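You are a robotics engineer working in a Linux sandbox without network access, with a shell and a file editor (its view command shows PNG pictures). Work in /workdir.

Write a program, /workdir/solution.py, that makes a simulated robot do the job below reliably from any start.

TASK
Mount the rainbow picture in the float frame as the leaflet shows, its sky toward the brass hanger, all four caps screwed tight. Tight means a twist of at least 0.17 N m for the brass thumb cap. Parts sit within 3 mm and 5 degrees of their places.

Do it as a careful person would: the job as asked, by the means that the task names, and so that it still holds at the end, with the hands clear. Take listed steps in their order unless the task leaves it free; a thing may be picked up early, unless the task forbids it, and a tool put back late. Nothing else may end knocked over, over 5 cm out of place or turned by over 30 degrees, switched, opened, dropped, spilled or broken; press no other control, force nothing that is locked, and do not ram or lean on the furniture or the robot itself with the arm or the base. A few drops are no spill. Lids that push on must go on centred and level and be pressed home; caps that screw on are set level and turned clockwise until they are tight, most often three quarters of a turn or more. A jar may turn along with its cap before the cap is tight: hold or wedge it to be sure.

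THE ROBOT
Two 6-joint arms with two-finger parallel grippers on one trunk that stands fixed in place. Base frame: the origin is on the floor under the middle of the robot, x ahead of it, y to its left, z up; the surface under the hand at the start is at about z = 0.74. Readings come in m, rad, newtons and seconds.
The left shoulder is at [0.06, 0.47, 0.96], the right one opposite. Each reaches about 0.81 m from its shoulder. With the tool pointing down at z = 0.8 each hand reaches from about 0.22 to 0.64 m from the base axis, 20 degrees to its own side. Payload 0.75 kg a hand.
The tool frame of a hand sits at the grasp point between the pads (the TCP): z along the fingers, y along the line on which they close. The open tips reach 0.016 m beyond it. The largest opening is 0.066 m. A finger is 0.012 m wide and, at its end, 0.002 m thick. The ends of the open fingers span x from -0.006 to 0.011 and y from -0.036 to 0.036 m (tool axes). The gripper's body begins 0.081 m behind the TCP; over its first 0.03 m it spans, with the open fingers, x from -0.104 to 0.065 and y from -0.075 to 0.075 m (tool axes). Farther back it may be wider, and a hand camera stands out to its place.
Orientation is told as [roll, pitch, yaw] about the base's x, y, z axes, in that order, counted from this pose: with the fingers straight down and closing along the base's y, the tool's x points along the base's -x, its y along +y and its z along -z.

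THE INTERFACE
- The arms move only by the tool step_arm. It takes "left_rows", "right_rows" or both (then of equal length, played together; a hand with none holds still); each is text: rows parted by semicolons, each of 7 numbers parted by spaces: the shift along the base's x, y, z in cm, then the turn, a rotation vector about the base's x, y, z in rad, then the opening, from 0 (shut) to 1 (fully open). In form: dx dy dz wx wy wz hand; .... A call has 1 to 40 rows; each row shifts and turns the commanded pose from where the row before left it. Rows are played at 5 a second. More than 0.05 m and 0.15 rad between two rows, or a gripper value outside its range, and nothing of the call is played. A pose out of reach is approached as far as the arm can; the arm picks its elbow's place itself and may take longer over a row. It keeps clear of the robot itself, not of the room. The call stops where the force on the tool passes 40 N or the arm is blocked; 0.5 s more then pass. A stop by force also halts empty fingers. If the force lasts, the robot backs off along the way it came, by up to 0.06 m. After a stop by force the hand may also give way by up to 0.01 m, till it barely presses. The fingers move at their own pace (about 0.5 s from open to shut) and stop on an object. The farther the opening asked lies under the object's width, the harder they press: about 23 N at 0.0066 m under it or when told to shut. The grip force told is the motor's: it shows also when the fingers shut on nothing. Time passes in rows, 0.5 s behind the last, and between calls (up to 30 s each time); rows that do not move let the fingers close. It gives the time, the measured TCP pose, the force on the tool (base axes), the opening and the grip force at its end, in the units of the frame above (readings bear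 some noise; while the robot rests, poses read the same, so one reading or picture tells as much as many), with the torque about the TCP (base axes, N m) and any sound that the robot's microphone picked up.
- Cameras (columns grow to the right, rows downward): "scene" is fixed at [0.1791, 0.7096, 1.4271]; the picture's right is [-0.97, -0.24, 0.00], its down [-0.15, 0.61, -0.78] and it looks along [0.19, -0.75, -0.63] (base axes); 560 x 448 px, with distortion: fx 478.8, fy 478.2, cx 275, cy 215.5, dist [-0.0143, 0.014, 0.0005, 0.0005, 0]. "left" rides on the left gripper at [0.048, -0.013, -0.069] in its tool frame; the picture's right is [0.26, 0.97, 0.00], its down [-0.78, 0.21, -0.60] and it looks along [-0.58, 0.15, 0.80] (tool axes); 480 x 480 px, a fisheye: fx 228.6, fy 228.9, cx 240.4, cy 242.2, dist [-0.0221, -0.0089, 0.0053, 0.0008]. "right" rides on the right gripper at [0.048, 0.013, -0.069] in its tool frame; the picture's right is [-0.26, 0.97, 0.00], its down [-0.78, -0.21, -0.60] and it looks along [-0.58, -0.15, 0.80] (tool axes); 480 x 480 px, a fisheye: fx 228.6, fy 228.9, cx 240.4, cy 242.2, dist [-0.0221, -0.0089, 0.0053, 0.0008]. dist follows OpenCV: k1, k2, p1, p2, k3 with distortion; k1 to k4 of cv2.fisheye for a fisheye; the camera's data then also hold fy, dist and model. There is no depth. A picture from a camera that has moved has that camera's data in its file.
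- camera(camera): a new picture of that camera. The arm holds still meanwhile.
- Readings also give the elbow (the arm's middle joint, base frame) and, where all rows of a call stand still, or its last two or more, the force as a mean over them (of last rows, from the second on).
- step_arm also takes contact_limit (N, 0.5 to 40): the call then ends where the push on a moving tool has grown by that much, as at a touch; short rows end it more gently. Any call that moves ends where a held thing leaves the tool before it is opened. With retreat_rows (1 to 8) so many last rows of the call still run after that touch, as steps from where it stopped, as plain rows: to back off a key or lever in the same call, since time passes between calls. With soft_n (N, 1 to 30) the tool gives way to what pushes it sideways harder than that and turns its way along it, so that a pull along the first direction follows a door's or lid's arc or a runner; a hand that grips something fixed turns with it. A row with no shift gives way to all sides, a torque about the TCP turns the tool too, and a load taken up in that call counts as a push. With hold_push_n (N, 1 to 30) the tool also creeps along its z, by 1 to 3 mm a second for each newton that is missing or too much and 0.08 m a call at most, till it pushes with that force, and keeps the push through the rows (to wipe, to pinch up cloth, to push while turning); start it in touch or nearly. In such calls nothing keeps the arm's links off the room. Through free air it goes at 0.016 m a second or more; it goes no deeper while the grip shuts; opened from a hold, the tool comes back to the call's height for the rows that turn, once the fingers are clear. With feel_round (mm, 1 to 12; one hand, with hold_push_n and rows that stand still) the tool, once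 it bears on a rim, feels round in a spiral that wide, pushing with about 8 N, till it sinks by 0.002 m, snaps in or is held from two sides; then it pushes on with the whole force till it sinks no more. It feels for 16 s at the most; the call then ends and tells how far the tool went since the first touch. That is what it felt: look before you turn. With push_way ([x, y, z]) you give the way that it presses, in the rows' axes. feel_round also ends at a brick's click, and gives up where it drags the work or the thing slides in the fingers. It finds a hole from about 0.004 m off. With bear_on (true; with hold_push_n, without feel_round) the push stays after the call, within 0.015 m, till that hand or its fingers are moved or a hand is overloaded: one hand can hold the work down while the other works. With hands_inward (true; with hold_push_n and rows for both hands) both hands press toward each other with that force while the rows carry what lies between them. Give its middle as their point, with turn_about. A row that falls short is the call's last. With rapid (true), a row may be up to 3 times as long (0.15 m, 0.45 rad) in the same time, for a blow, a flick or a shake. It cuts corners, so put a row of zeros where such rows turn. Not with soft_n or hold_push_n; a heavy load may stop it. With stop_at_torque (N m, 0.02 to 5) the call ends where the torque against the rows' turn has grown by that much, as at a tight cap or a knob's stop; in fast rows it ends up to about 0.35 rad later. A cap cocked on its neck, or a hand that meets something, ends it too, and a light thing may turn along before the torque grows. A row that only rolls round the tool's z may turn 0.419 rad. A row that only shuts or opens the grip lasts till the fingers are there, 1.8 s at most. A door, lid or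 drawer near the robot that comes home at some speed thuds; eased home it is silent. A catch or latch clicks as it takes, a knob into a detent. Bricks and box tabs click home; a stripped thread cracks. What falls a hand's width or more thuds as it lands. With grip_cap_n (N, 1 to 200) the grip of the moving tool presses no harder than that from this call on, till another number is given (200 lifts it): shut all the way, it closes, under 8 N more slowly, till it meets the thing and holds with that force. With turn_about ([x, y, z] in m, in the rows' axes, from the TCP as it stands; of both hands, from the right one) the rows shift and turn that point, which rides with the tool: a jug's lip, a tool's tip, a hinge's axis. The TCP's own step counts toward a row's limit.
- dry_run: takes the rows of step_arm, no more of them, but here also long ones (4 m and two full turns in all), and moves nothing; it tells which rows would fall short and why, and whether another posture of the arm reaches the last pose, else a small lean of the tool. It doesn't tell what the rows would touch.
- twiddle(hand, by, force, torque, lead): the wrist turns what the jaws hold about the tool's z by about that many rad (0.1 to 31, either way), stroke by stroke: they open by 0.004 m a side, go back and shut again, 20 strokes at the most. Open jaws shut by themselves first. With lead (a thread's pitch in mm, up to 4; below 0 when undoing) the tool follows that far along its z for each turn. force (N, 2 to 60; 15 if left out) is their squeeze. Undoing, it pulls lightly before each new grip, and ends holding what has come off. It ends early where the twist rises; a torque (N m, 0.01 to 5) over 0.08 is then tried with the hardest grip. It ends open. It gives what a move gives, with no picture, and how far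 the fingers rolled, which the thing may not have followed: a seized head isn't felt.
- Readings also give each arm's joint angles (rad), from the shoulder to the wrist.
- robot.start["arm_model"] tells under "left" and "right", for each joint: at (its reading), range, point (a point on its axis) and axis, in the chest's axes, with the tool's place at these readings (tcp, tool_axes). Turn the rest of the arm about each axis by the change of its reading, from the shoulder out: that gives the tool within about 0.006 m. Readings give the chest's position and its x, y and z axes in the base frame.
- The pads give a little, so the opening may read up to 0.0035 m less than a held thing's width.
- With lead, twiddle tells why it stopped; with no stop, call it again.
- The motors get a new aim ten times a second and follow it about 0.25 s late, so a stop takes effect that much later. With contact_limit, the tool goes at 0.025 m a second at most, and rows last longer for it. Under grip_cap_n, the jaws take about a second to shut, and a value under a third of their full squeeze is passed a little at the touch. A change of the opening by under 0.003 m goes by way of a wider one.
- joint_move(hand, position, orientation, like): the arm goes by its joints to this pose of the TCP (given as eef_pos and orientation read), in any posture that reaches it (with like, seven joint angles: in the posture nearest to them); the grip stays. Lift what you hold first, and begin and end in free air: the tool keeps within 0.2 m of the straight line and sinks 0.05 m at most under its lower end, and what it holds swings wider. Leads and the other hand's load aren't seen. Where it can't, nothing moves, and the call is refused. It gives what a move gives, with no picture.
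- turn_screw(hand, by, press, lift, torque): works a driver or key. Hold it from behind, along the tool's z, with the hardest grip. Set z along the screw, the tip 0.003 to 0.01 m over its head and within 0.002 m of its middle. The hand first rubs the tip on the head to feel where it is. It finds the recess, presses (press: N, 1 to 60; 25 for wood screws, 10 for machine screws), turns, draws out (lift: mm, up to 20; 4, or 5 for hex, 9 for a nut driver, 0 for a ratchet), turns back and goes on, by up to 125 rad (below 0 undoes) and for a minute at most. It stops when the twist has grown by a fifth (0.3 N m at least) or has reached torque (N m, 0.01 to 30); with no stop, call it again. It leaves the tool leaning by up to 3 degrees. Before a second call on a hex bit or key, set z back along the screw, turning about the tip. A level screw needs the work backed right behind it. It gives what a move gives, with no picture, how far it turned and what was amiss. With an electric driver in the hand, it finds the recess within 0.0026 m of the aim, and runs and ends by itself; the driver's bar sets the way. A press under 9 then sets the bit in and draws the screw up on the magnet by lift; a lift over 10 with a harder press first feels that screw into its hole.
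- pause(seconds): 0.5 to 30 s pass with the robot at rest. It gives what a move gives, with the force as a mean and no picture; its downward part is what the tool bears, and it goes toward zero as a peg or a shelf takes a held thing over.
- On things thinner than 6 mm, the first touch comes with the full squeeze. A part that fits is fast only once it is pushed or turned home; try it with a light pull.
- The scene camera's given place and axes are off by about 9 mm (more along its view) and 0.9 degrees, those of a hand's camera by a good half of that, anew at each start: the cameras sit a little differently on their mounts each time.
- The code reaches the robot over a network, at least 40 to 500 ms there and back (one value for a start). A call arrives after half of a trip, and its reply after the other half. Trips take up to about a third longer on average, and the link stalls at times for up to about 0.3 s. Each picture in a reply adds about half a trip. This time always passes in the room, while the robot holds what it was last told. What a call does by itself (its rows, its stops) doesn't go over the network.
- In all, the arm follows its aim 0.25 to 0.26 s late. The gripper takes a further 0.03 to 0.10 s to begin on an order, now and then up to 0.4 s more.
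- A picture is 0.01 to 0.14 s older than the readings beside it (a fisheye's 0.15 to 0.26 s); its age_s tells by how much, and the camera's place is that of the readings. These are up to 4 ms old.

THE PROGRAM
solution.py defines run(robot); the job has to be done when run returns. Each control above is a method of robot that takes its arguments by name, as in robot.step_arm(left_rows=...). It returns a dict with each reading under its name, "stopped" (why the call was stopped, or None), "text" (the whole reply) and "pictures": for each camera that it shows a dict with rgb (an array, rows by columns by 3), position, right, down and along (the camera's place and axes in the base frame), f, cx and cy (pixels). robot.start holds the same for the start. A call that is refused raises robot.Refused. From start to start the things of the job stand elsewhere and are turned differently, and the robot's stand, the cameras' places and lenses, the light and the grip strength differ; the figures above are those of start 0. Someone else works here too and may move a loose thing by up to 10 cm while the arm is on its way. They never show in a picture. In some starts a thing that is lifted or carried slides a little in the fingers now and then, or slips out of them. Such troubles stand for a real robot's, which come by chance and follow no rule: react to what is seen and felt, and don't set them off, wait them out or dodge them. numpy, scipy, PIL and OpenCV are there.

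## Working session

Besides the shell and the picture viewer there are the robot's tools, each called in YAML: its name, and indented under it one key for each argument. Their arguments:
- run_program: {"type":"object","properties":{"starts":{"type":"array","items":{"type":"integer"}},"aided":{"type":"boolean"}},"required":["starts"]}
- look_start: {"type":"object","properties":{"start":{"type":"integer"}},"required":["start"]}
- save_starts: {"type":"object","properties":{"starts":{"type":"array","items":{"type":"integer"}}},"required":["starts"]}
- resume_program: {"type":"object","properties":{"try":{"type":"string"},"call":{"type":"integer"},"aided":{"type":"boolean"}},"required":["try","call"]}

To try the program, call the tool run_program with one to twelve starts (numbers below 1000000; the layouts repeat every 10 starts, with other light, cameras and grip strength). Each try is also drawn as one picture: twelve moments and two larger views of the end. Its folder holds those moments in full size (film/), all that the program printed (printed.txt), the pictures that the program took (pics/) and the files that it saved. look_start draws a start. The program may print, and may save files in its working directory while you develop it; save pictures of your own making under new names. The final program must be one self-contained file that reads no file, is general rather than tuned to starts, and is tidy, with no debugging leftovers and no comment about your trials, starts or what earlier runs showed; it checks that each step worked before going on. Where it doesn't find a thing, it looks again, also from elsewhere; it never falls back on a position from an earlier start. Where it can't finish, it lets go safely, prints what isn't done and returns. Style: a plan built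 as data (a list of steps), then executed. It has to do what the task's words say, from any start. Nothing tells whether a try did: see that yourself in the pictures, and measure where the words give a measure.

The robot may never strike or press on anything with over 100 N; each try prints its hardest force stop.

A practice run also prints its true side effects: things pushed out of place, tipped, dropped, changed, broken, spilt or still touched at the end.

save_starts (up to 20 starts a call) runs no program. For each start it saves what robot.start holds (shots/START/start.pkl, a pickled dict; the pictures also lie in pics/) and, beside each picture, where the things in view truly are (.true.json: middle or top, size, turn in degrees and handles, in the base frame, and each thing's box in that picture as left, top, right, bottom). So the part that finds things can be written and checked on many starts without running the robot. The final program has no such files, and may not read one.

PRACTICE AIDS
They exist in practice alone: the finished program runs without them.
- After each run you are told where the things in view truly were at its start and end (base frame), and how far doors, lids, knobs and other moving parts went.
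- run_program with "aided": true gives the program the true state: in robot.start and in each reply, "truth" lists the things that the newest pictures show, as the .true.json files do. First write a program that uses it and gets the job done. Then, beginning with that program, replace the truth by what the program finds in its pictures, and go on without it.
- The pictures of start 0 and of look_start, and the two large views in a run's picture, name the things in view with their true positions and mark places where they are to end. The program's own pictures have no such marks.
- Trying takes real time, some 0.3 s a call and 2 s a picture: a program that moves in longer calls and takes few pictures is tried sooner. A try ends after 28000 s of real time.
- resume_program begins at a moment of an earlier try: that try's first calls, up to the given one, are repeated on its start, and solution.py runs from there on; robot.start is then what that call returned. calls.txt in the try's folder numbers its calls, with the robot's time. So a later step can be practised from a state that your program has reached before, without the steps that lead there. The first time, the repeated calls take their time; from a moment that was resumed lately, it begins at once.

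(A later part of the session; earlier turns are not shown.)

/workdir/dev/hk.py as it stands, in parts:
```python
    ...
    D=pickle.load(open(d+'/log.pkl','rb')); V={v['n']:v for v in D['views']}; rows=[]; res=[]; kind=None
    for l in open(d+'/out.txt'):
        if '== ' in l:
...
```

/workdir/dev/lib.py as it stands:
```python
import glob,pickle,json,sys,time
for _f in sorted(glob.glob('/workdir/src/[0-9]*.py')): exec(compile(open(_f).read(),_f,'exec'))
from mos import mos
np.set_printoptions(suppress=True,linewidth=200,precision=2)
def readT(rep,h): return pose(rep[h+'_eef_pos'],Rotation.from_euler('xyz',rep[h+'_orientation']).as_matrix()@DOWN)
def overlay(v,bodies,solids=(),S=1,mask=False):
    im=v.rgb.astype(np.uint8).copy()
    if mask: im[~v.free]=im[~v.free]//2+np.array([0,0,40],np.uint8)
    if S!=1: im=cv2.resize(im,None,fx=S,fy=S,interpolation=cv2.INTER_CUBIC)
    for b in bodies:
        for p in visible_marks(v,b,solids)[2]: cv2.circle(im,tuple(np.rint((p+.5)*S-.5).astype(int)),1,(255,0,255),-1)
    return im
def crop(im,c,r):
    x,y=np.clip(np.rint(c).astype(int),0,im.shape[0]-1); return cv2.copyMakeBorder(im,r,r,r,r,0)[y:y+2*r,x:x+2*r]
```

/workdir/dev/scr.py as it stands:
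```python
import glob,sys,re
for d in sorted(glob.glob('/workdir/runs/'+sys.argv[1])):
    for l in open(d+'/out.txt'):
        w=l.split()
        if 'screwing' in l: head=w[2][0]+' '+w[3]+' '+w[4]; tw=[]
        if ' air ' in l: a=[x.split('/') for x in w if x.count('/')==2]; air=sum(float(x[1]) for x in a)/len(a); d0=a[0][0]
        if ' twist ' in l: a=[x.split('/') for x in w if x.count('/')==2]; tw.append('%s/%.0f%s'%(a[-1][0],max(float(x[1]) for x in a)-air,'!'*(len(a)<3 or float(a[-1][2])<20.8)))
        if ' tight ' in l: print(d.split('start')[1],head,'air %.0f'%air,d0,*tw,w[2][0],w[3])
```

run_program:
  starts: [80,81,82,83,84,85,86,87,89,95,98,103]
  aided: true

```text
start 80: the program ran to its end; ended at 1342 s after 738 calls; force stops 0; side effects: none; picture: runs/017_start80/film.png
truly, at the start (base frame, m): rainbow gem panel middle [0.335, 0.215, 0.776], turned -90.0 degrees; clear acrylic pane middle [0.335, -0.325, 0.775], turned -90.0 degrees; silver spacer middle [0.365, 0.343, 0.758], turned 45.0 degrees; silver spacer middle [0.578, 0.138, 0.749], turned -42.0 degrees; silver spacer middle [0.329, 0.323, 0.758], turned -176.0 degrees; silver spacer middle [0.502, 0.24, 0.758], turned -171.0 degrees; brass thumb cap middle [0.638, -0.359, 0.748], turned -149.0 degrees; brass thumb cap middle [0.518, -0.214, 0.756], turned 131.0 degrees; brass thumb cap middle [0.51, -0.349, 0.756], turned 122.0 degrees; walnut frame back middle [0.417, -0.055, 0.774], turned -90.0 degrees; frame project board middle [0.395, -0.055, 0.756], turned -90.0 degrees; pink t-shirt middle [0.564, 0.485, 0.776], its own corners (two of the hem, then the upper outer ends) [[0.557, 0.549, 0.745], [0.544, 0.517, 0.746], [0.582, 0.407, 0.745],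 [0.532, 0.563, 0.746]], the middle of its top edge [0.596, 0.545, 0.777], 20% lying open
truly, at the end (base frame, m): rainbow gem panel middle [0.397, -0.059, 0.766], turned -91.0 degrees; clear acrylic pane middle [0.396, -0.059, 0.787], turned -91.0 degrees; silver spacer middle [0.335, -0.144, 0.776], turned 146.0 degrees; silver spacer middle [0.459, 0.023, 0.776], turned -132.0 degrees; silver spacer middle [0.454, -0.146, 0.776], turned 94.0 degrees; silver spacer middle [0.338, 0.026, 0.776], turned -172.0 degrees; brass thumb cap middle [0.335, -0.144, 0.796], turned 10.0 degrees; brass thumb cap middle [0.459, 0.023, 0.796], turned -142.0 degrees; brass thumb cap middle [0.339, 0.026, 0.796], turned 110.0 degrees; brass thumb cap middle [0.455, -0.147, 0.796], turned 90.0 degrees; pink t-shirt middle [0.564, 0.485, 0.776], its own corners (two of the hem, then the upper outer ends) [[0.557, 0.549, 0.745], [0.544, 0.517, 0.746], [0.582, 0.407, 0.745], [0.532, 0.563, 0.746]], the middle of its top edge [0.596, 0.545, 0.777], 20% lying open; walnut frame back middle [0.409, -0.061, 0.774], turned -91.0 degrees; frame project board middle [0.396, -0.055, 0.756], turned -90.0 degrees; white washing basket middle [0.665, 0.49, 0.77], turned -90.0 degrees
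The picture is mounted.

start 81: the program ran to its end; ended at 1427 s after 695 calls; force stops 0; side effects: none; picture: runs/017_start81/film.png
truly, at the start (base frame, m): rainbow gem panel middle [0.385, 0.165, 0.776], turned -90.0 degrees; clear acrylic pane middle [0.385, -0.375, 0.775], turned -90.0 degrees; silver spacer middle [0.531, 0.279, 0.758], turned 69.0 degrees; silver spacer middle [0.294, 0.132, 0.758], turned 33.0 degrees; silver spacer middle [0.441, 0.039, 0.758], turned 43.0 degrees; silver spacer middle [0.583, 0.108, 0.758], turned 76.0 degrees; brass thumb cap middle [0.295, -0.068, 0.756], turned -75.0 degrees; brass thumb cap middle [0.619, -0.219, 0.748], turned -103.0 degrees; brass thumb cap middle [0.532, -0.27, 0.756], turned -45.0 degrees; brass thumb cap middle [0.492, -0.372, 0.756], turned -10.0 degrees; walnut frame back middle [0.467, -0.105, 0.774], turned -90.0 degrees; frame project board middle [0.445, -0.105, 0.756], turned -90.0 degrees
truly, at the end (base frame, m): rainbow gem panel middle [0.452, -0.109, 0.766], turned -91.0 degrees; clear acrylic pane middle [0.453, -0.11, 0.787], turned -91.0 degrees; silver spacer middle [0.394, -0.024, 0.776], turned 68.0 degrees; silver spacer middle [0.511, -0.196, 0.776], turned -136.0 degrees; silver spacer middle [0.392, -0.194, 0.776], turned 155.0 degrees; silver spacer middle [0.514, -0.026, 0.776], turned 129.0 degrees; brass thumb cap middle [0.391, -0.194, 0.796], turned -89.0 degrees; brass thumb cap middle [0.514, -0.026, 0.796], turned -101.0 degrees; brass thumb cap middle [0.511, -0.196, 0.796], turned -59.0 degrees; brass thumb cap middle [0.394, -0.024, 0.796], turned -31.0 degrees; pink t-shirt middle [0.614, 0.435, 0.776], its own corners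 (two of the hem, then the upper outer ends) [[0.607, 0.499, 0.745], [0.594, 0.467, 0.746], [0.633, 0.357, 0.745], [0.582, 0.513, 0.746]], the middle of its top edge [0.646, 0.494, 0.777], 20% lying open; walnut frame back middle [0.465, -0.11, 0.774], turned -91.0 degrees; frame project board middle [0.446, -0.104, 0.756], turned -90.0 degrees; white washing basket middle [0.715, 0.44, 0.77], turned -90.0 degrees
While trying to screw on the bottom right cap: the right arm was held up or lost its load.
The picture is mounted.

start 82: the program ran to its end; ended at 1513 s after 702 calls; force stops 0; side effects: none; picture: runs/017_start82/film.png
truly, at the start (base frame, m): rainbow gem panel middle [0.335, 0.215, 0.776], turned -90.0 degrees; clear acrylic pane middle [0.335, -0.325, 0.775], turned -90.0 degrees; silver spacer middle [0.573, 0.183, 0.749], turned 45.0 degrees; silver spacer middle [0.272, 0.084, 0.758], turned -119.0 degrees; silver spacer middle [0.425, 0.23, 0.758], turned 121.0 degrees; silver spacer middle [0.262, -0.105, 0.758], turned -35.0 degrees; brass thumb cap middle [0.543, -0.261, 0.756], turned -19.0 degrees; brass thumb cap middle [0.527, -0.47, 0.752], turned -178.0 degrees; brass thumb cap middle [0.264, -0.179, 0.756], turned 9.0 degrees; brass thumb cap middle [0.429, -0.489, 0.748], turned 33.0 degrees; walnut frame back middle [0.417, -0.055, 0.774], turned -90.0 degrees; frame project board middle [0.395, -0.055, 0.756], turned -90.0 degrees; pink t-shirt middle [0.564, 0.485, 0.776], its own corners (two of the hem, then the upper outer ends) [[0.557, 0.549, 0.745], [0.544, 0.517, 0.746], [0.583, 0.407, 0.745], [0.532, 0.563, 0.746]], the middle of its top edge [0.596, 0.544, 0.777], 20% lying open; float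 frame leaflet middle [0.733, 0.031, 0.873], turned -82.0 degrees; white washing basket middle [0.665, 0.49, 0.77], turned -90.0 degrees
truly, at the end (base frame, m): rainbow gem panel middle [0.398, -0.059, 0.766], turned -92.0 degrees; clear acrylic pane middle [0.397, -0.06, 0.787], turned -91.0 degrees; silver spacer middle [0.46, 0.024, 0.776], turned -45.0 degrees; silver spacer middle [0.455, -0.146, 0.776], turned -21.0 degrees; silver spacer middle [0.34, 0.027, 0.776], turned 101.0 degrees; silver spacer middle [0.335, -0.143, 0.776], turned -35.0 degrees; brass thumb cap middle [0.456, -0.146, 0.796], turned -80.0 degrees; brass thumb cap middle [0.46, 0.024, 0.796], turned 106.0 degrees; brass thumb cap middle [0.34, 0.027, 0.796], turned -10.0 degrees; brass thumb cap middle [0.336, -0.143, 0.796], turned -77.0 degrees; pink t-shirt middle [0.564, 0.485, 0.776], its own corners (two of the hem, then the upper outer ends) [[0.557, 0.549, 0.745], [0.544, 0.517, 0.746], [0.583, 0.407, 0.745], [0.532, 0.563, 0.746]], the middle of its top edge [0.596, 0.544, 0.777], 20% lying open; walnut frame back middle [0.41, -0.06, 0.774], turned -91.0 degrees; frame project board middle [0.395, -0.055, 0.756], turned -90.0 degrees; white washing basket middle [0.665, 0.49, 0.77], turned -90.0 degrees
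While trying to screw on the top left cap: a cap was no longer in its place.
The picture is mounted.

start 83: the program ran to its end; ended at 1503 s after 671 calls; force stops 0; side effects: none; picture: runs/017_start83/film.png
truly, at the start (base frame, m): rainbow gem panel middle [0.385, 0.115, 0.776], turned -90.0 degrees; clear acrylic pane middle [0.385, -0.425, 0.775], turned -90.0 degrees; silver spacer middle [0.315, -0.019, 0.758], turned -101.0 degrees; silver spacer middle [0.626, 0.073, 0.749], turned 128.0 degrees; silver spacer middle [0.324, -0.102, 0.758], turned -130.0 degrees; silver spacer middle [0.288, 0.072, 0.758], turned 83.0 degrees; brass thumb cap middle [0.502, -0.31, 0.756], turned -79.0 degrees; brass thumb cap middle [0.618, -0.274, 0.748], turned -167.0 degrees; brass thumb cap middle [0.501, -0.368, 0.756], turned 4.0 degrees; brass thumb cap middle [0.456, -0.3, 0.756], turned 6.0 degrees; walnut frame back middle [0.467, -0.155, 0.774], turned -90.0 degrees; frame project board middle [0.445, -0.155, 0.756], turned -90.0 degrees
truly, at the end (base frame, m): rainbow gem panel middle [0.444, -0.16, 0.766], turned -89.0 degrees; clear acrylic pane middle [0.443, -0.16, 0.787], turned -90.0 degrees; silver spacer middle [0.384, -0.246, 0.776], turned -101.0 degrees; silver spacer middle [0.382, -0.075, 0.776], turned 56.0 degrees; silver spacer middle [0.503, -0.244, 0.776], turned -128.0 degrees; silver spacer middle [0.502, -0.074, 0.776], turned 4.0 degrees; brass thumb cap middle [0.382, -0.076, 0.796], turned -160.0 degrees; brass thumb cap middle [0.502, -0.074, 0.796], turned -176.0 degrees; brass thumb cap middle [0.504, -0.244, 0.796], turned -14.0 degrees; brass thumb cap middle [0.384, -0.246, 0.796],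 turned -94.0 degrees; walnut frame back middle [0.455, -0.16, 0.774], turned -89.0 degrees; pink t-shirt middle [0.614, 0.385, 0.776], its own corners (two of the hem, then the upper outer ends) [[0.607, 0.449, 0.745], [0.594, 0.417, 0.746], [0.633, 0.307, 0.745], [0.582, 0.463, 0.746]], the middle of its top edge [0.646, 0.444, 0.777], 20% lying open; frame project board middle [0.446, -0.154, 0.756], turned -90.0 degrees; white washing basket middle [0.715, 0.39, 0.77], turned -90.0 degrees
The picture is mounted.

start 84: the program ran to its end; ended at 823 s after 301 calls; force stops 0; side effects: none; picture: runs/017_start84/film.png
truly, at the start (base frame, m): rainbow gem panel middle [0.435, 0.165, 0.776], turned -90.0 degrees; clear acrylic pane middle [0.435, -0.375, 0.775], turned -90.0 degrees; silver spacer middle [0.675, 0.216, 0.748], turned -79.0 degrees; silver spacer middle [0.636, 0.101, 0.758], turned 81.0 degrees; silver spacer middle [0.691, -0.169, 0.748], turned -89.0 degrees; silver spacer middle [0.349, 0.193, 0.758], turned -8.0 degrees; brass thumb cap middle [0.616, -0.382, 0.756], turned -53.0 degrees; brass thumb cap middle [0.362, -0.13, 0.756], turned 175.0 degrees; brass thumb cap middle [0.53, -0.436, 0.756], turned 124.0 degrees; brass thumb cap middle [0.614, -0.435, 0.756], turned -131.0 degrees; walnut frame back middle [0.517, -0.105, 0.774], turned -90.0 degrees; frame project board middle [0.495, -0.105, 0.756], turned -90.0 degrees; float frame leaflet middle [0.818, -0.08, 0.873], turned -95.0 degrees
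truly, at the end (base frame, m): rainbow gem panel middle [0.504, -0.103, 0.766], turned -89.0 degrees; clear acrylic pane middle [0.435, -0.375, 0.775], turned -90.0 degrees; silver spacer middle [0.371, -0.017, 0.758], turned -8.0 degrees; silver spacer middle [0.564, -0.019, 0.776], turned 87.0 degrees; silver spacer middle [0.687, -0.106, 0.748], turned -89.0 degrees; silver spacer middle [0.349, 0.193, 0.758], turned -8.0 degrees; brass thumb cap middle [0.616, -0.382, 0.756], turned -53.0 degrees; brass thumb cap middle [0.362, -0.13, 0.756], turned 175.0 degrees; brass thumb cap middle [0.53, -0.436, 0.756], turned 124.0 degrees; brass thumb cap middle [0.614, -0.435, 0.756], turned -131.0 degrees; pink t-shirt middle [0.664, 0.435, 0.776], its own corners (two of the hem, then the upper outer ends) [[0.657, 0.499, 0.745], [0.644, 0.467, 0.746], [0.683, 0.357, 0.745], [0.632, 0.513, 0.746]], the middle of its top edge [0.696, 0.494, 0.777], 20% lying open; walnut frame back middle [0.516, -0.104, 0.774], turned -90.0 degrees; frame project board middle [0.495, -0.105, 0.756], turned -90.0 degrees
While trying to make room for the picture: a spacer was no longer in its place.
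While trying to put on the top right spacer: a spacer cannot be reached.
While trying to put on the top right spacer: a spacer cannot be reached.
While trying to put on the top right spacer: a spacer cannot be reached.
While trying to put on the top right spacer: a spacer cannot be reached.
While trying to put on the top right spacer: a spacer cannot be reached.
While trying to put on the top right spacer: a spacer cannot be reached.
While trying to put on the top right spacer: a spacer cannot be reached.
Not done: put on the top right spacer; put on the bottom left spacer; put on the bottom right spacer; make room for the pane; mount the pane; seat the pane; screw on the top left cap; screw on the top right cap; screw on the bottom left cap; screw on the bottom right cap

start 85: the program ran to its end; ended at 1404 s after 721 calls; force stops 0; side effects: none; picture: runs/017_start85/film.png
truly, at the start (base frame, m): rainbow gem panel middle [0.385, 0.215, 0.776], turned -90.0 degrees; clear acrylic pane middle [0.385, -0.325, 0.775], turned -90.0 degrees; silver spacer middle [0.644, 0.182, 0.749], turned 124.0 degrees; silver spacer middle [0.603, 0.305, 0.758], turned 30.0 degrees; silver spacer middle [0.387, 0.33, 0.758], turned 49.0 degrees; brass thumb cap middle [0.292, -0.253, 0.756], turned 24.0 degrees; brass thumb cap middle [0.515, -0.382, 0.756], turned 157.0 degrees; brass thumb cap middle [0.446, -0.447, 0.756], turned -162.0 degrees; brass thumb cap middle [0.512, -0.201, 0.756], turned -17.0 degrees; walnut frame back middle [0.467, -0.055, 0.774], turned -90.0 degrees; frame project board middle [0.445, -0.055, 0.756], turned -90.0 degrees
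truly, at the end (base frame, m): rainbow gem panel middle [0.45, -0.056, 0.766], turned -90.0 degrees; clear acrylic pane middle [0.449, -0.054, 0.787], turned -91.0 degrees; silver spacer middle [0.389, -0.139, 0.776], turned -63.0 degrees; silver spacer middle [0.51, 0.029, 0.776], turned 42.0 degrees; silver spacer middle [0.39, 0.031, 0.776], turned -79.0 degrees; silver spacer middle [0.509, -0.141, 0.776], turned -41.0 degrees; brass thumb cap middle [0.51, 0.029, 0.796], turned -145.0 degrees; brass thumb cap middle [0.509, -0.141, 0.796], turned 136.0 degrees; brass thumb cap middle [0.39, 0.03, 0.796], turned -51.0 degrees; brass thumb cap middle [0.389, -0.14, 0.796], turned -98.0 degrees; pink t-shirt middle [0.614, 0.485, 0.776], its own corners (two of the hem, then the upper outer ends) [[0.607, 0.549, 0.745], [0.594, 0.517, 0.746], [0.632, 0.407, 0.745], [0.582, 0.563, 0.746]], the middle of its top edge [0.646, 0.545, 0.777], 20% lying open; walnut frame back middle [0.461, -0.055, 0.774], turned -90.0 degrees; frame project board middle [0.446, -0.055, 0.756], turned -90.0 degrees
While trying to screw on the top right cap: the right arm was held up or lost its load.
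The picture is mounted.

start 86: the program ran to its end; ended at 1591 s after 699 calls; force stops 0; side effects: none; picture: runs/017_start86/film.png
truly, at the start (base frame, m): rainbow gem panel middle [0.335, 0.215, 0.776], turned -90.0 degrees; clear acrylic pane middle [0.335, -0.325, 0.775], turned -90.0 degrees; silver spacer middle [0.276, 0.043, 0.758], turned 91.0 degrees; silver spacer middle [0.576, 0.326, 0.748], turned -93.0 degrees; silver spacer middle [0.576, 0.195, 0.748], turned -87.0 degrees; silver spacer middle [0.437, 0.129, 0.758], turned -66.0 degrees; brass thumb cap middle [0.273, -0.078, 0.756], turned -7.0 degrees; brass thumb cap middle [0.309, -0.205, 0.756], turned -14.0 degrees; brass thumb cap middle [0.549, -0.265, 0.756], turned -123.0 degrees; brass thumb cap middle [0.464, -0.312, 0.756], turned 170.0 degrees; walnut frame back middle [0.417, -0.055, 0.774], turned -90.0 degrees; frame project board middle [0.395, -0.055, 0.756], turned -90.0 degrees; float frame leaflet middle [0.726, -0.167, 0.873], turned -83.0 degrees; pink t-shirt middle [0.564, 0.485, 0.776], its own corners (two of the hem, then the upper outer ends) [[0.557, 0.549, 0.745], [0.544, 0.517, 0.746], [0.583, 0.407, 0.745], [0.532, 0.563, 0.746]], the middle of its top edge [0.596, 0.544, 0.777], 20% lying open
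truly, at the end (base frame, m): rainbow gem panel middle [0.399, -0.056, 0.766], turned -92.0 degrees; clear acrylic pane middle [0.399, -0.056, 0.787], turned -92.0 degrees; silver spacer middle [0.456, -0.144, 0.776], turned 89.0 degrees; silver spacer middle [0.336, -0.139, 0.776], turned 26.0 degrees; silver spacer middle [0.462, 0.026, 0.776], turned -35.0 degrees; silver spacer middle [0.342, 0.031, 0.776], turned -68.0 degrees; brass thumb cap middle [0.462, 0.026, 0.796], turned -27.0 degrees; brass thumb cap middle [0.336, -0.139, 0.796], turned -53.0 degrees; brass thumb cap middle [0.342, 0.031, 0.796], turned 171.0 degrees; brass thumb cap middle [0.456, -0.144, 0.796], turned 146.0 degrees; pink t-shirt middle [0.564, 0.485, 0.776], its own corners (two of the hem, then the upper outer ends) [[0.557, 0.549, 0.745], [0.544, 0.517, 0.746], [0.583, 0.407, 0.745], [0.532, 0.563, 0.746]], the middle of its top edge [0.596, 0.544, 0.777], 20% lying open; walnut frame back middle [0.411, -0.057, 0.774], turned -92.0 degrees; frame project board middle [0.395, -0.055, 0.756], turned -90.0 degrees; white washing basket middle [0.665, 0.49, 0.77], turned -90.0 degrees
While trying to put on the bottom right spacer: a spacer was no longer in its place.
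The picture is mounted.

start 87: the program ran to its end; ended at 1285 s after 617 calls; force stops 0; side effects: none; picture: runs/017_start87/film.png
truly, at the start (base frame, m): rainbow gem panel middle [0.335, 0.215, 0.776], turned -90.0 degrees; clear acrylic pane middle [0.335, -0.325, 0.775], turned -90.0 degrees; silver spacer middle [0.524, 0.338, 0.758], turned -41.0 degrees; silver spacer middle [0.518, 0.209, 0.758], turned -108.0 degrees; silver spacer middle [0.57, 0.257, 0.749], turned -122.0 degrees; silver spacer middle [0.438, 0.288, 0.758], turned 146.0 degrees; brass thumb cap middle [0.486, -0.199, 0.756], turned 100.0 degrees; brass thumb cap middle [0.439, -0.328, 0.756], turned -86.0 degrees; brass thumb cap middle [0.457, -0.45, 0.756], turned 121.0 degrees; brass thumb cap middle [0.538, -0.315, 0.756], turned -156.0 degrees; walnut frame back middle [0.417, -0.055, 0.774], turned -90.0 degrees; frame project board middle [0.395, -0.055, 0.756], turned -90.0 degrees; pink t-shirt middle [0.564, 0.485, 0.776], its own corners (two of the hem, then the upper outer ends) [[0.557, 0.549, 0.745], [0.544, 0.517, 0.746], [0.583, 0.407, 0.745], [0.532, 0.563, 0.746]], the middle of its top edge [0.596, 0.544, 0.777], 20% lying open
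truly, at the end (base frame, m): rainbow gem panel middle [0.398, -0.058, 0.766], turned -92.0 degrees; clear acrylic pane middle [0.397, -0.057, 0.787], turned -92.0 degrees; silver spacer middle [0.341, 0.029, 0.776], turned -132.0 degrees; silver spacer middle [0.335, -0.141, 0.776], turned -64.0 degrees; silver spacer middle [0.46, 0.025, 0.776], turned 179.0 degrees; silver spacer middle [0.454, -0.145, 0.776], turned -15.0 degrees; brass thumb cap middle [0.34, 0.029, 0.796], turned -10.0 degrees; brass thumb cap middle [0.334, -0.141, 0.796], turned -106.0 degrees; brass thumb cap middle [0.454, -0.145, 0.796], turned 16.0 degrees; brass thumb cap middle [0.46, 0.025, 0.796], turned -47.0 degrees; pink t-shirt middle [0.564, 0.485, 0.776], its own corners (two of the hem, then the upper outer ends) [[0.557, 0.549, 0.745], [0.544, 0.517, 0.746], [0.583, 0.407, 0.745], [0.532, 0.563, 0.746]], the middle of its top edge [0.596, 0.544, 0.777], 20% lying open; walnut frame back middle [0.409, -0.058, 0.774], turned -92.0 degrees; frame project board middle [0.395, -0.055, 0.756], turned -90.0 degrees; white washing basket middle [0.665, 0.49, 0.77], turned -90.0 degrees
The picture is mounted.

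start 89: the program ran to its end; ended at 1627 s after 680 calls; force stops 0; side effects: none; picture: runs/017_start89/film.png
truly, at the start (base frame, m): rainbow gem panel middle [0.335, 0.215, 0.776], turned -90.0 degrees; clear acrylic pane middle [0.335, -0.325, 0.775], turned -90.0 degrees; silver spacer middle [0.546, 0.13, 0.758], turned 84.0 degrees; silver spacer middle [0.488, 0.195, 0.758], turned -134.0 degrees; silver spacer middle [0.579, 0.284, 0.748], turned 92.0 degrees; silver spacer middle [0.393, 0.102, 0.758], turned -61.0 degrees; brass thumb cap middle [0.277, -0.137, 0.756], turned -129.0 degrees; brass thumb cap middle [0.264, -0.067, 0.756], turned -21.0 degrees; brass thumb cap middle [0.286, -0.184, 0.756], turned -66.0 degrees; brass thumb cap middle [0.379, -0.445, 0.756], turned -34.0 degrees; walnut frame back middle [0.417, -0.055, 0.774], turned -90.0 degrees; frame project board middle [0.395, -0.055, 0.756], turned -90.0 degrees; pink t-shirt middle [0.564, 0.485, 0.776], its own corners (two of the hem, then the upper outer ends) [[0.557, 0.549, 0.745], [0.544, 0.517, 0.746], [0.583, 0.407, 0.745], [0.532, 0.563, 0.746]], the middle of its top edge [0.596, 0.544, 0.777], 20% lying open
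truly, at the end (base frame, m): rainbow gem panel middle [0.405, -0.057, 0.766], turned -92.0 degrees; clear acrylic pane middle [0.405, -0.058, 0.787], turned -93.0 degrees; silver spacer middle [0.469, 0.025, 0.776], turned 55.0 degrees; silver spacer middle [0.35, 0.03, 0.776], turned -136.0 degrees; silver spacer middle [0.342, -0.14, 0.776], turned -110.0 degrees; silver spacer middle [0.462, -0.145, 0.776], turned -174.0 degrees; brass thumb cap middle [0.349, 0.03, 0.796], turned -150.0 degrees; brass thumb cap middle [0.469, 0.025, 0.796], turned 18.0 degrees; brass thumb cap middle [0.462, -0.144, 0.796], turned -94.0 degrees; brass thumb cap middle [0.342, -0.139, 0.796], turned -123.0 degrees; pink t-shirt middle [0.564, 0.485, 0.776], its own corners (two of the hem, then the upper outer ends) [[0.557, 0.549, 0.745], [0.544, 0.517, 0.746], [0.583, 0.407, 0.745], [0.532, 0.563, 0.746]], the middle of its top edge [0.596, 0.544, 0.777], 20% lying open; walnut frame back middle [0.418, -0.058, 0.774], turned -92.0 degrees; frame project board middle [0.395, -0.055, 0.756], turned -90.0 degrees; white washing basket middle [0.665, 0.49, 0.77], turned -90.0 degrees
While trying to put on the bottom left spacer: a spacer was no longer in its place.
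The picture is mounted.

start 95: the program ran to its end; ended at 1515 s after 704 calls; force stops 0; side effects: none; picture: runs/017_start95/film.png
truly, at the start (base frame, m): rainbow gem panel middle [0.385, 0.215, 0.776], turned -90.0 degrees; clear acrylic pane middle [0.385, -0.325, 0.775], turned -90.0 degrees; silver spacer middle [0.585, 0.367, 0.748], turned -179.0 degrees; silver spacer middle [0.644, 0.182, 0.749], turned 124.0 degrees; silver spacer middle [0.603, 0.305, 0.758], turned 30.0 degrees; silver spacer middle [0.387, 0.33, 0.758], turned 49.0 degrees; brass thumb cap middle [0.292, -0.253, 0.756], turned 24.0 degrees; brass thumb cap middle [0.515, -0.382, 0.756], turned 157.0 degrees; brass thumb cap middle [0.446, -0.447, 0.756], turned -162.0 degrees; brass thumb cap middle [0.512, -0.201, 0.756], turned -18.0 degrees; walnut frame back middle [0.467, -0.055, 0.774], turned -90.0 degrees; frame project board middle [0.445, -0.055, 0.756], turned -90.0 degrees
truly, at the end (base frame, m): rainbow gem panel middle [0.452, -0.062, 0.766], turned -92.0 degrees; clear acrylic pane middle [0.452, -0.063, 0.787], turned -92.0 degrees; silver spacer middle [0.39, -0.145, 0.776], turned -65.0 degrees; silver spacer middle [0.515, 0.021, 0.776], turned 33.0 degrees; silver spacer middle [0.396, 0.026, 0.776], turned -82.0 degrees; silver spacer middle [0.509, -0.15, 0.776], turned -23.0 degrees; brass thumb cap middle [0.516, 0.021, 0.796], turned -144.0 degrees; brass thumb cap middle [0.396, 0.025, 0.796], turned -31.0 degrees; brass thumb cap middle [0.389, -0.145, 0.796], turned 98.0 degrees; brass thumb cap middle [0.509, -0.149, 0.796], turned -108.0 degrees; pink t-shirt middle [0.614, 0.485, 0.776], its own corners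 (two of the hem, then the upper outer ends) [[0.607, 0.549, 0.745], [0.594, 0.517, 0.746], [0.633, 0.407, 0.745], [0.582, 0.563, 0.746]], the middle of its top edge [0.646, 0.544, 0.777], 20% lying open; walnut frame back middle [0.465, -0.062, 0.774], turned -92.0 degrees; frame project board middle [0.446, -0.055, 0.756], turned -90.0 degrees
The picture is mounted.

start 98: the program ran to its end; ended at 1881 s after 932 calls; force stops 0; side effects: none; picture: runs/017_start98/film.png
truly, at the start (base frame, m): rainbow gem panel middle [0.435, 0.215, 0.776], turned -90.0 degrees; clear acrylic pane middle [0.435, -0.325, 0.775], turned -90.0 degrees; silver spacer middle [0.536, 0.315, 0.758], turned -100.0 degrees; silver spacer middle [0.594, 0.103, 0.758], turned -102.0 degrees; silver spacer middle [0.468, 0.366, 0.748], turned 0.0 degrees; silver spacer middle [0.355, -0.008, 0.758], turned 126.0 degrees; brass thumb cap middle [0.532, -0.199, 0.756], turned 146.0 degrees; brass thumb cap middle [0.547, -0.274, 0.756], turned -117.0 degrees; brass thumb cap middle [0.538, -0.345, 0.756], turned 18.0 degrees; brass thumb cap middle [0.671, -0.149, 0.748], turned 100.0 degrees; walnut frame back middle [0.517, -0.055, 0.774], turned -90.0 degrees; frame project board middle [0.495, -0.055, 0.756], turned -90.0 degrees
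truly, at the end (base frame, m): rainbow gem panel middle [0.496, -0.055, 0.766], turned -92.0 degrees; clear acrylic pane middle [0.497, -0.055, 0.787], turned -92.0 degrees; silver spacer middle [0.44, 0.031, 0.776], turned -24.0 degrees; silver spacer middle [0.559, 0.027, 0.776], turned -115.0 degrees; silver spacer middle [0.554, -0.142, 0.776], turned 110.0 degrees; silver spacer middle [0.433, -0.139, 0.776], turned 125.0 degrees; brass thumb cap middle [0.439, 0.031, 0.796], turned 106.0 degrees; brass thumb cap middle [0.434, -0.139, 0.796], turned -135.0 degrees; brass thumb cap middle [0.554, -0.143, 0.796], turned -173.0 degrees; brass thumb cap middle [0.559, 0.027, 0.796], turned 80.0 degrees; pink t-shirt middle [0.664, 0.485, 0.776], its own corners (two of the hem, then the upper outer ends) [[0.657, 0.549, 0.745], [0.644, 0.517, 0.746], [0.683, 0.407, 0.745], [0.632, 0.563, 0.746]], the middle of its top edge [0.696, 0.544, 0.777], 20% lying open; walnut frame back middle [0.508, -0.056, 0.774], turned -92.0 degrees; frame project board middle [0.495, -0.055, 0.756], turned -90.0 degrees
While trying to screw on the top right cap: a cap was no longer in its place.
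The picture is mounted.

start 103: the program ran to its end; ended at 1505 s after 672 calls; force stops 0; side effects: none; picture: runs/017_start103/film.png
truly, at the start (base frame, m): rainbow gem panel middle [0.385, 0.115, 0.776], turned -90.0 degrees; clear acrylic pane middle [0.385, -0.425, 0.775], turned -90.0 degrees; silver spacer middle [0.315, -0.019, 0.758], turned -101.0 degrees; silver spacer middle [0.626, 0.073, 0.749], turned 128.0 degrees; silver spacer middle [0.324, -0.102, 0.758], turned -130.0 degrees; silver spacer middle [0.288, 0.072, 0.758], turned 83.0 degrees; brass thumb cap middle [0.502, -0.31, 0.756], turned -79.0 degrees; brass thumb cap middle [0.618, -0.274, 0.748], turned -167.0 degrees; brass thumb cap middle [0.501, -0.368, 0.756], turned 4.0 degrees; brass thumb cap middle [0.456, -0.3, 0.756], turned 6.0 degrees; walnut frame back middle [0.467, -0.155, 0.774], turned -90.0 degrees; frame project board middle [0.445, -0.155, 0.756], turned -90.0 degrees; float frame leaflet middle [0.77, -0.103, 0.873], turned -94.0 degrees
truly, at the end (base frame, m): rainbow gem panel middle [0.451, -0.157, 0.766], turned -92.0 degrees; clear acrylic pane middle [0.452, -0.158, 0.787], turned -92.0 degrees; silver spacer middle [0.509, -0.245, 0.776], turned -105.0 degrees; silver spacer middle [0.395, -0.07, 0.776], turned 52.0 degrees; silver spacer middle [0.388, -0.241, 0.776], turned -96.0 degrees; silver spacer middle [0.515, -0.075, 0.776], turned 8.0 degrees; brass thumb cap middle [0.389, -0.241, 0.796], turned -157.0 degrees; brass thumb cap middle [0.514, -0.075, 0.796], turned -175.0 degrees; brass thumb cap middle [0.394, -0.071, 0.796], turned -13.0 degrees; brass thumb cap middle [0.508, -0.245, 0.796], turned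 -91.0 degrees; walnut frame back middle [0.463, -0.158, 0.774], turned -92.0 degrees; pink t-shirt middle [0.614, 0.385, 0.776], its own corners (two of the hem, then the upper outer ends) [[0.607, 0.449, 0.745], [0.594, 0.417, 0.746], [0.633, 0.307, 0.745], [0.582, 0.463, 0.746]], the middle of its top edge [0.646, 0.444, 0.777], 20% lying open; frame project board middle [0.446, -0.154, 0.756], turned -90.0 degrees; white washing basket middle [0.715, 0.39, 0.77], turned -90.0 degrees
The picture is mounted.
```

```bash
cd /workdir; grep -H 'LOST' runs/01[1-7]*/out.txt | grep -v 'cannot' | sed 's/runs\///; s/\/out.txt//'; cat dev/w74.py | head -30; cd dev; python scr.py '017_*' | awk '{print}' | cut -c1-100; python hk.py '017_*'
```

```text
011_start50:82  LOST spacer(-133 62 18)0.74 did not stay where it was put 66.00 T(-129 62 18 y117 t0)
011_start50:146  LOST spacer(177 188 9)0.70 was no longer in its place 31.80 T(186 138 9 y-41 t0)
011_start50:310  LOST cap(-135 58 16)0.75 slipped out of the hand 0.00 T(-133 104 16 y-160 t180)
011_start53:158  LOST spacer(170 231 9)0.71 was no longer in its place 31.40 T(199 178 9 y127 t0)
011_start54:600  LOST cap(51 -90 60)0.74 came off its stud 0.00 T(90 -85 56 y161 t0)
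011_start57:612  LOST cap(-68 -78 60)0.75 came off its stud 0.10 T(-95 -92 56 y71 t0)
011_start59:245  LOST cap(-141 -12 16)0.74 slipped out of the hand 0.10 T(-128 -82 16 y-129 t0)
015_start60:639  LOST cap(233 -306 8)0.68 slipped out of the hand 0.30 T(57 -81 56 y114 t0)
015_start61:90  LOST spacer(127 209 18)0.78 was no longer in its place 31.70 T(122 271 18 y92 t0)
015_start62:139  LOST spacer(-142 -49 18)0.74 was no longer in its place 32.20 T(-114 13 18 y-37 t0)
015_start62:563  LOST cap(138 -206 16)0.75 slipped out of the hand 0.00 T(50 -92 56 y-10 t0)
015_start65:142  LOST spacer(-134 58 18)0.72 was no longer in its place 32.20 T(-111 -4 18 y-41 t0)
015_start66:187  LOST spacerL1(169 379 9)0.55 was no longer in its place 32.00 T(176 319 8 y-95 t90)
015_start68:258  LOST cap(-132 60 16)0.73 was no longer in its place 38.20 T(-120 -8 17 y68 t0)
016_start72:284  LOST capL-104(122 -417 12)0.63 slipped out of the hand 0.00 T(49 -421 7 y-41 t180)
016_start72:306  LOST capU(49 -421 8)0.59 slipped out of the hand 0.10 T(12 -413 7 y-160 t180)
016_start72:342  LOST capL88(-137 63 21)0.54 did not stay where it was put 65.80 T(-132 65 21 y2 t85)
016_start74:121  LOST spacerL10(170 322 9)0.62 was no longer in its place 31.70 T(188 268 8 y-79 t90)
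016_start77:185  LOST spacer(118 263 18)0.78 was no longer in its place 31.80 T(60 297 18 y-110 t0)
016_start79:131  LOST spacer(142 186 18)0.70 was no longer in its place 32.20 T(126 251 18 y89 t0)
017_start81:546  LOST cap(-161 37 16)0.74 slipped out of the hand 0.00 T(57 -89 56 y-59 t0)
017_start82:279  LOST cap(-135 67 16)0.57 was no longer in its place 38.20 T(-102 151 17 y58 t0)
017_start84:72  LOST spacerL0(182 -62 9)0.62 was no longer in its place 32.00 T(182 -4 8 y-90 t90)
017_start85:394  LOST cap(57 -146 16)0.77 slipped out of the hand 0.10 T(43 -144 17 y-9 t0)
017_start86:182  LOST spacerL-3(171 385 9)0.55 was no longer in its place 31.90 T(207 319 8 y-93 t90)
017_start89:154  LOST spacer(80 249 18)0.78 was no longer in its place 31.90 T(96 344 18 y-133 t0)
017_start98:506  LOST cap(33 -289 16)0.71 was no longer in its place 38.10 T(-13 -242 16 y20 t0)
from lib import *
exec(open('../solution.py').read())
def load(run,call):
    D=pickle.load(open(f'../runs/{run}/log.pkl','rb')); 
    call=max(c for c in D['snaps'] if c<=call)
    rig=Rig.__new__(Rig); rig.kit,rig.arms=thaw(D['snaps'][call]); return rig
if __name__=='__main__':
  for run,call in (('015_start74',69),('015_start74',132),('015_start64',69)):
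    rig=load(run,call); print(run,call,[a.root.round(3) for a in rig.arms])
    for p in rig.kit.parts:
        W=ways_to_take(rig,p); print(' ',desc(p),len(W),[round(np.linalg.norm(p.place-a.root),3) for a in rig.arms])
        for w in W[:(4 if p.lying else 1)]:
            T=w.start@inverse(w.hold); print('     ',w.arm.hand,'%.2f'%w.cost,'cross',round(w.hold[1,2]),'tilt',np.degrees(np.arccos(-T[2,2])).round(),w.arm.joints(T).round(2),'room %.2f'%w.arm.room(T),'tresp',trespass(carry(T,hand_points(.032))).max().round(3))
103 r 0.35 2.20 air 6 0 15/22 15/18 16/22 T 16
103 r 0.00 5.40 air 10 -4 12/23 25/51! 25/20 T 25
103 r 0.00 5.40 air 9 -4 15/34 16/24 16/24 T 16
103 r 0.00 5.40 air 10 -4 16/30 17/23 18/31 T 18
80 l 0.20 2.80 air 7 -4 15/32 19/32 25/35! T 25
80 r 0.00 5.40 air 11 -5 24/52 25/36! T 25
80 l 0.00 5.40 air 12 -3 18/29 19/34 21/38 T 21
80 r 0.00 5.40 air 10 -4 27/49 28/39 T 28
81 r 0.50 1.80 air 9 1 11/25 15/24 16/24 T 16
81 r 0.00 5.40 air 11 -4 10/23 13/23 14/21 T 14
81 r 0.00 5.40 air 13 -3 13/22 22/39! 22/24 T 22
81 r 0.00 5.40 air 12 -2 16/22 17/23 17/19 T 17
82 l 0.20 2.20 air 12 -3 17/25 20/29 21/36 T 21
82 r 0.00 5.40 air 7 -2 19/37! 19/35! T 19
82 l 0.00 5.40 air 11 -3 17/31 17/41! 18/34 T 18
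82 r 0.00 5.40 air 5 0 15/36! 21/33 21/33 T 21
83 r 0.35 2.20 air 8 -2 19/27 20/24 20/24 T 20
83 r 0.00 5.40 air 9 -2 17/36 18/31 18/30 T 18
83 r 0.00 5.40 air 11 -2 17/29 20/38! 20/28 T 20
83 r 0.00 5.40 air 7 -4 18/26 19/34 20/37 T 20
85 l 0.50 1.80 air 3 6 18/25 18/29 20/28 T 20
85 r 0.00 5.40 air 9 -3 16/36 17/30 19/26 T 19
85 l 0.00 5.40 air 9 -6 13/34 17/29 18/32 T 18
85 r 0.00 5.40 air 13 -4 15/25 20/27 20/29 T 20
86 l 0.35 2.40 air 9 2 17/22 18/31 18/24 T 18
86 r 0.00 5.40 air 8 -4 17/29 21/50! 22/32 T 22
86 l 0.00 5.40 air 14 -3 18/22 19/30 19/24 T 19
86 r 0.00 5.40 air 11 -2 16/16 17/21 18/30 19/31 T 19
87 l 0.20 2.40 air 9 5 16/20 17/27 19/39! T 19
87 r 0.00 5.40 air 10 -4 21/40 21/32 21/29 T 21
87 l 0.00 5.40 air 9 -3 17/31 18/34! 19/36 T 19
87 r 0.00 5.40 air 11 -4 18/27 19/27 20/31 T 20
89 l 0.20 2.60 air 4 -4 16/34 22/32 23/42 T 23
89 r 0.00 5.40 air 10 -6 19/27 24/49! 24/33 T 24
89 l 0.00 5.40 air 8 -5 14/28 19/33 20/23 T 20
89 r 0.00 5.40 air 16 -2 18/25 18/35! 20/35! T 20
95 l 0.50 1.80 air 5 -2 13/26 14/23 16/25 T 16
95 r 0.00 5.40 air 8 -5 12/25 18/29 18/28 T 18
95 l 0.00 5.40 air 9 -8 14/26 16/28 26/57! T 27
95 r 0.00 5.40 air 14 -5 20/30 20/27 21/26 T 21
98 l 0.65 1.40 air 8 -1 12/23 14/19 18/19 T 18
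98 r 0.35 2.20 air 7 -7 14/24 19/25 19/26 T 19
98 l 0.00 5.40 air 9 -14 13/22 22/46! 23/29 T 23
98 r 0.00 5.40 air 7 -7 15/36 17/31 18/32 T 19Traceback (most recent call last):
  File "/workdir/dev/hk.py", line 13, in <module>
    v=np.array(re.findall(r'-?\d+\.?\d*',l),float); B=V[int(v[0])]['back']
                                                      ~^^^^^^^^^^^
KeyError: 76
```

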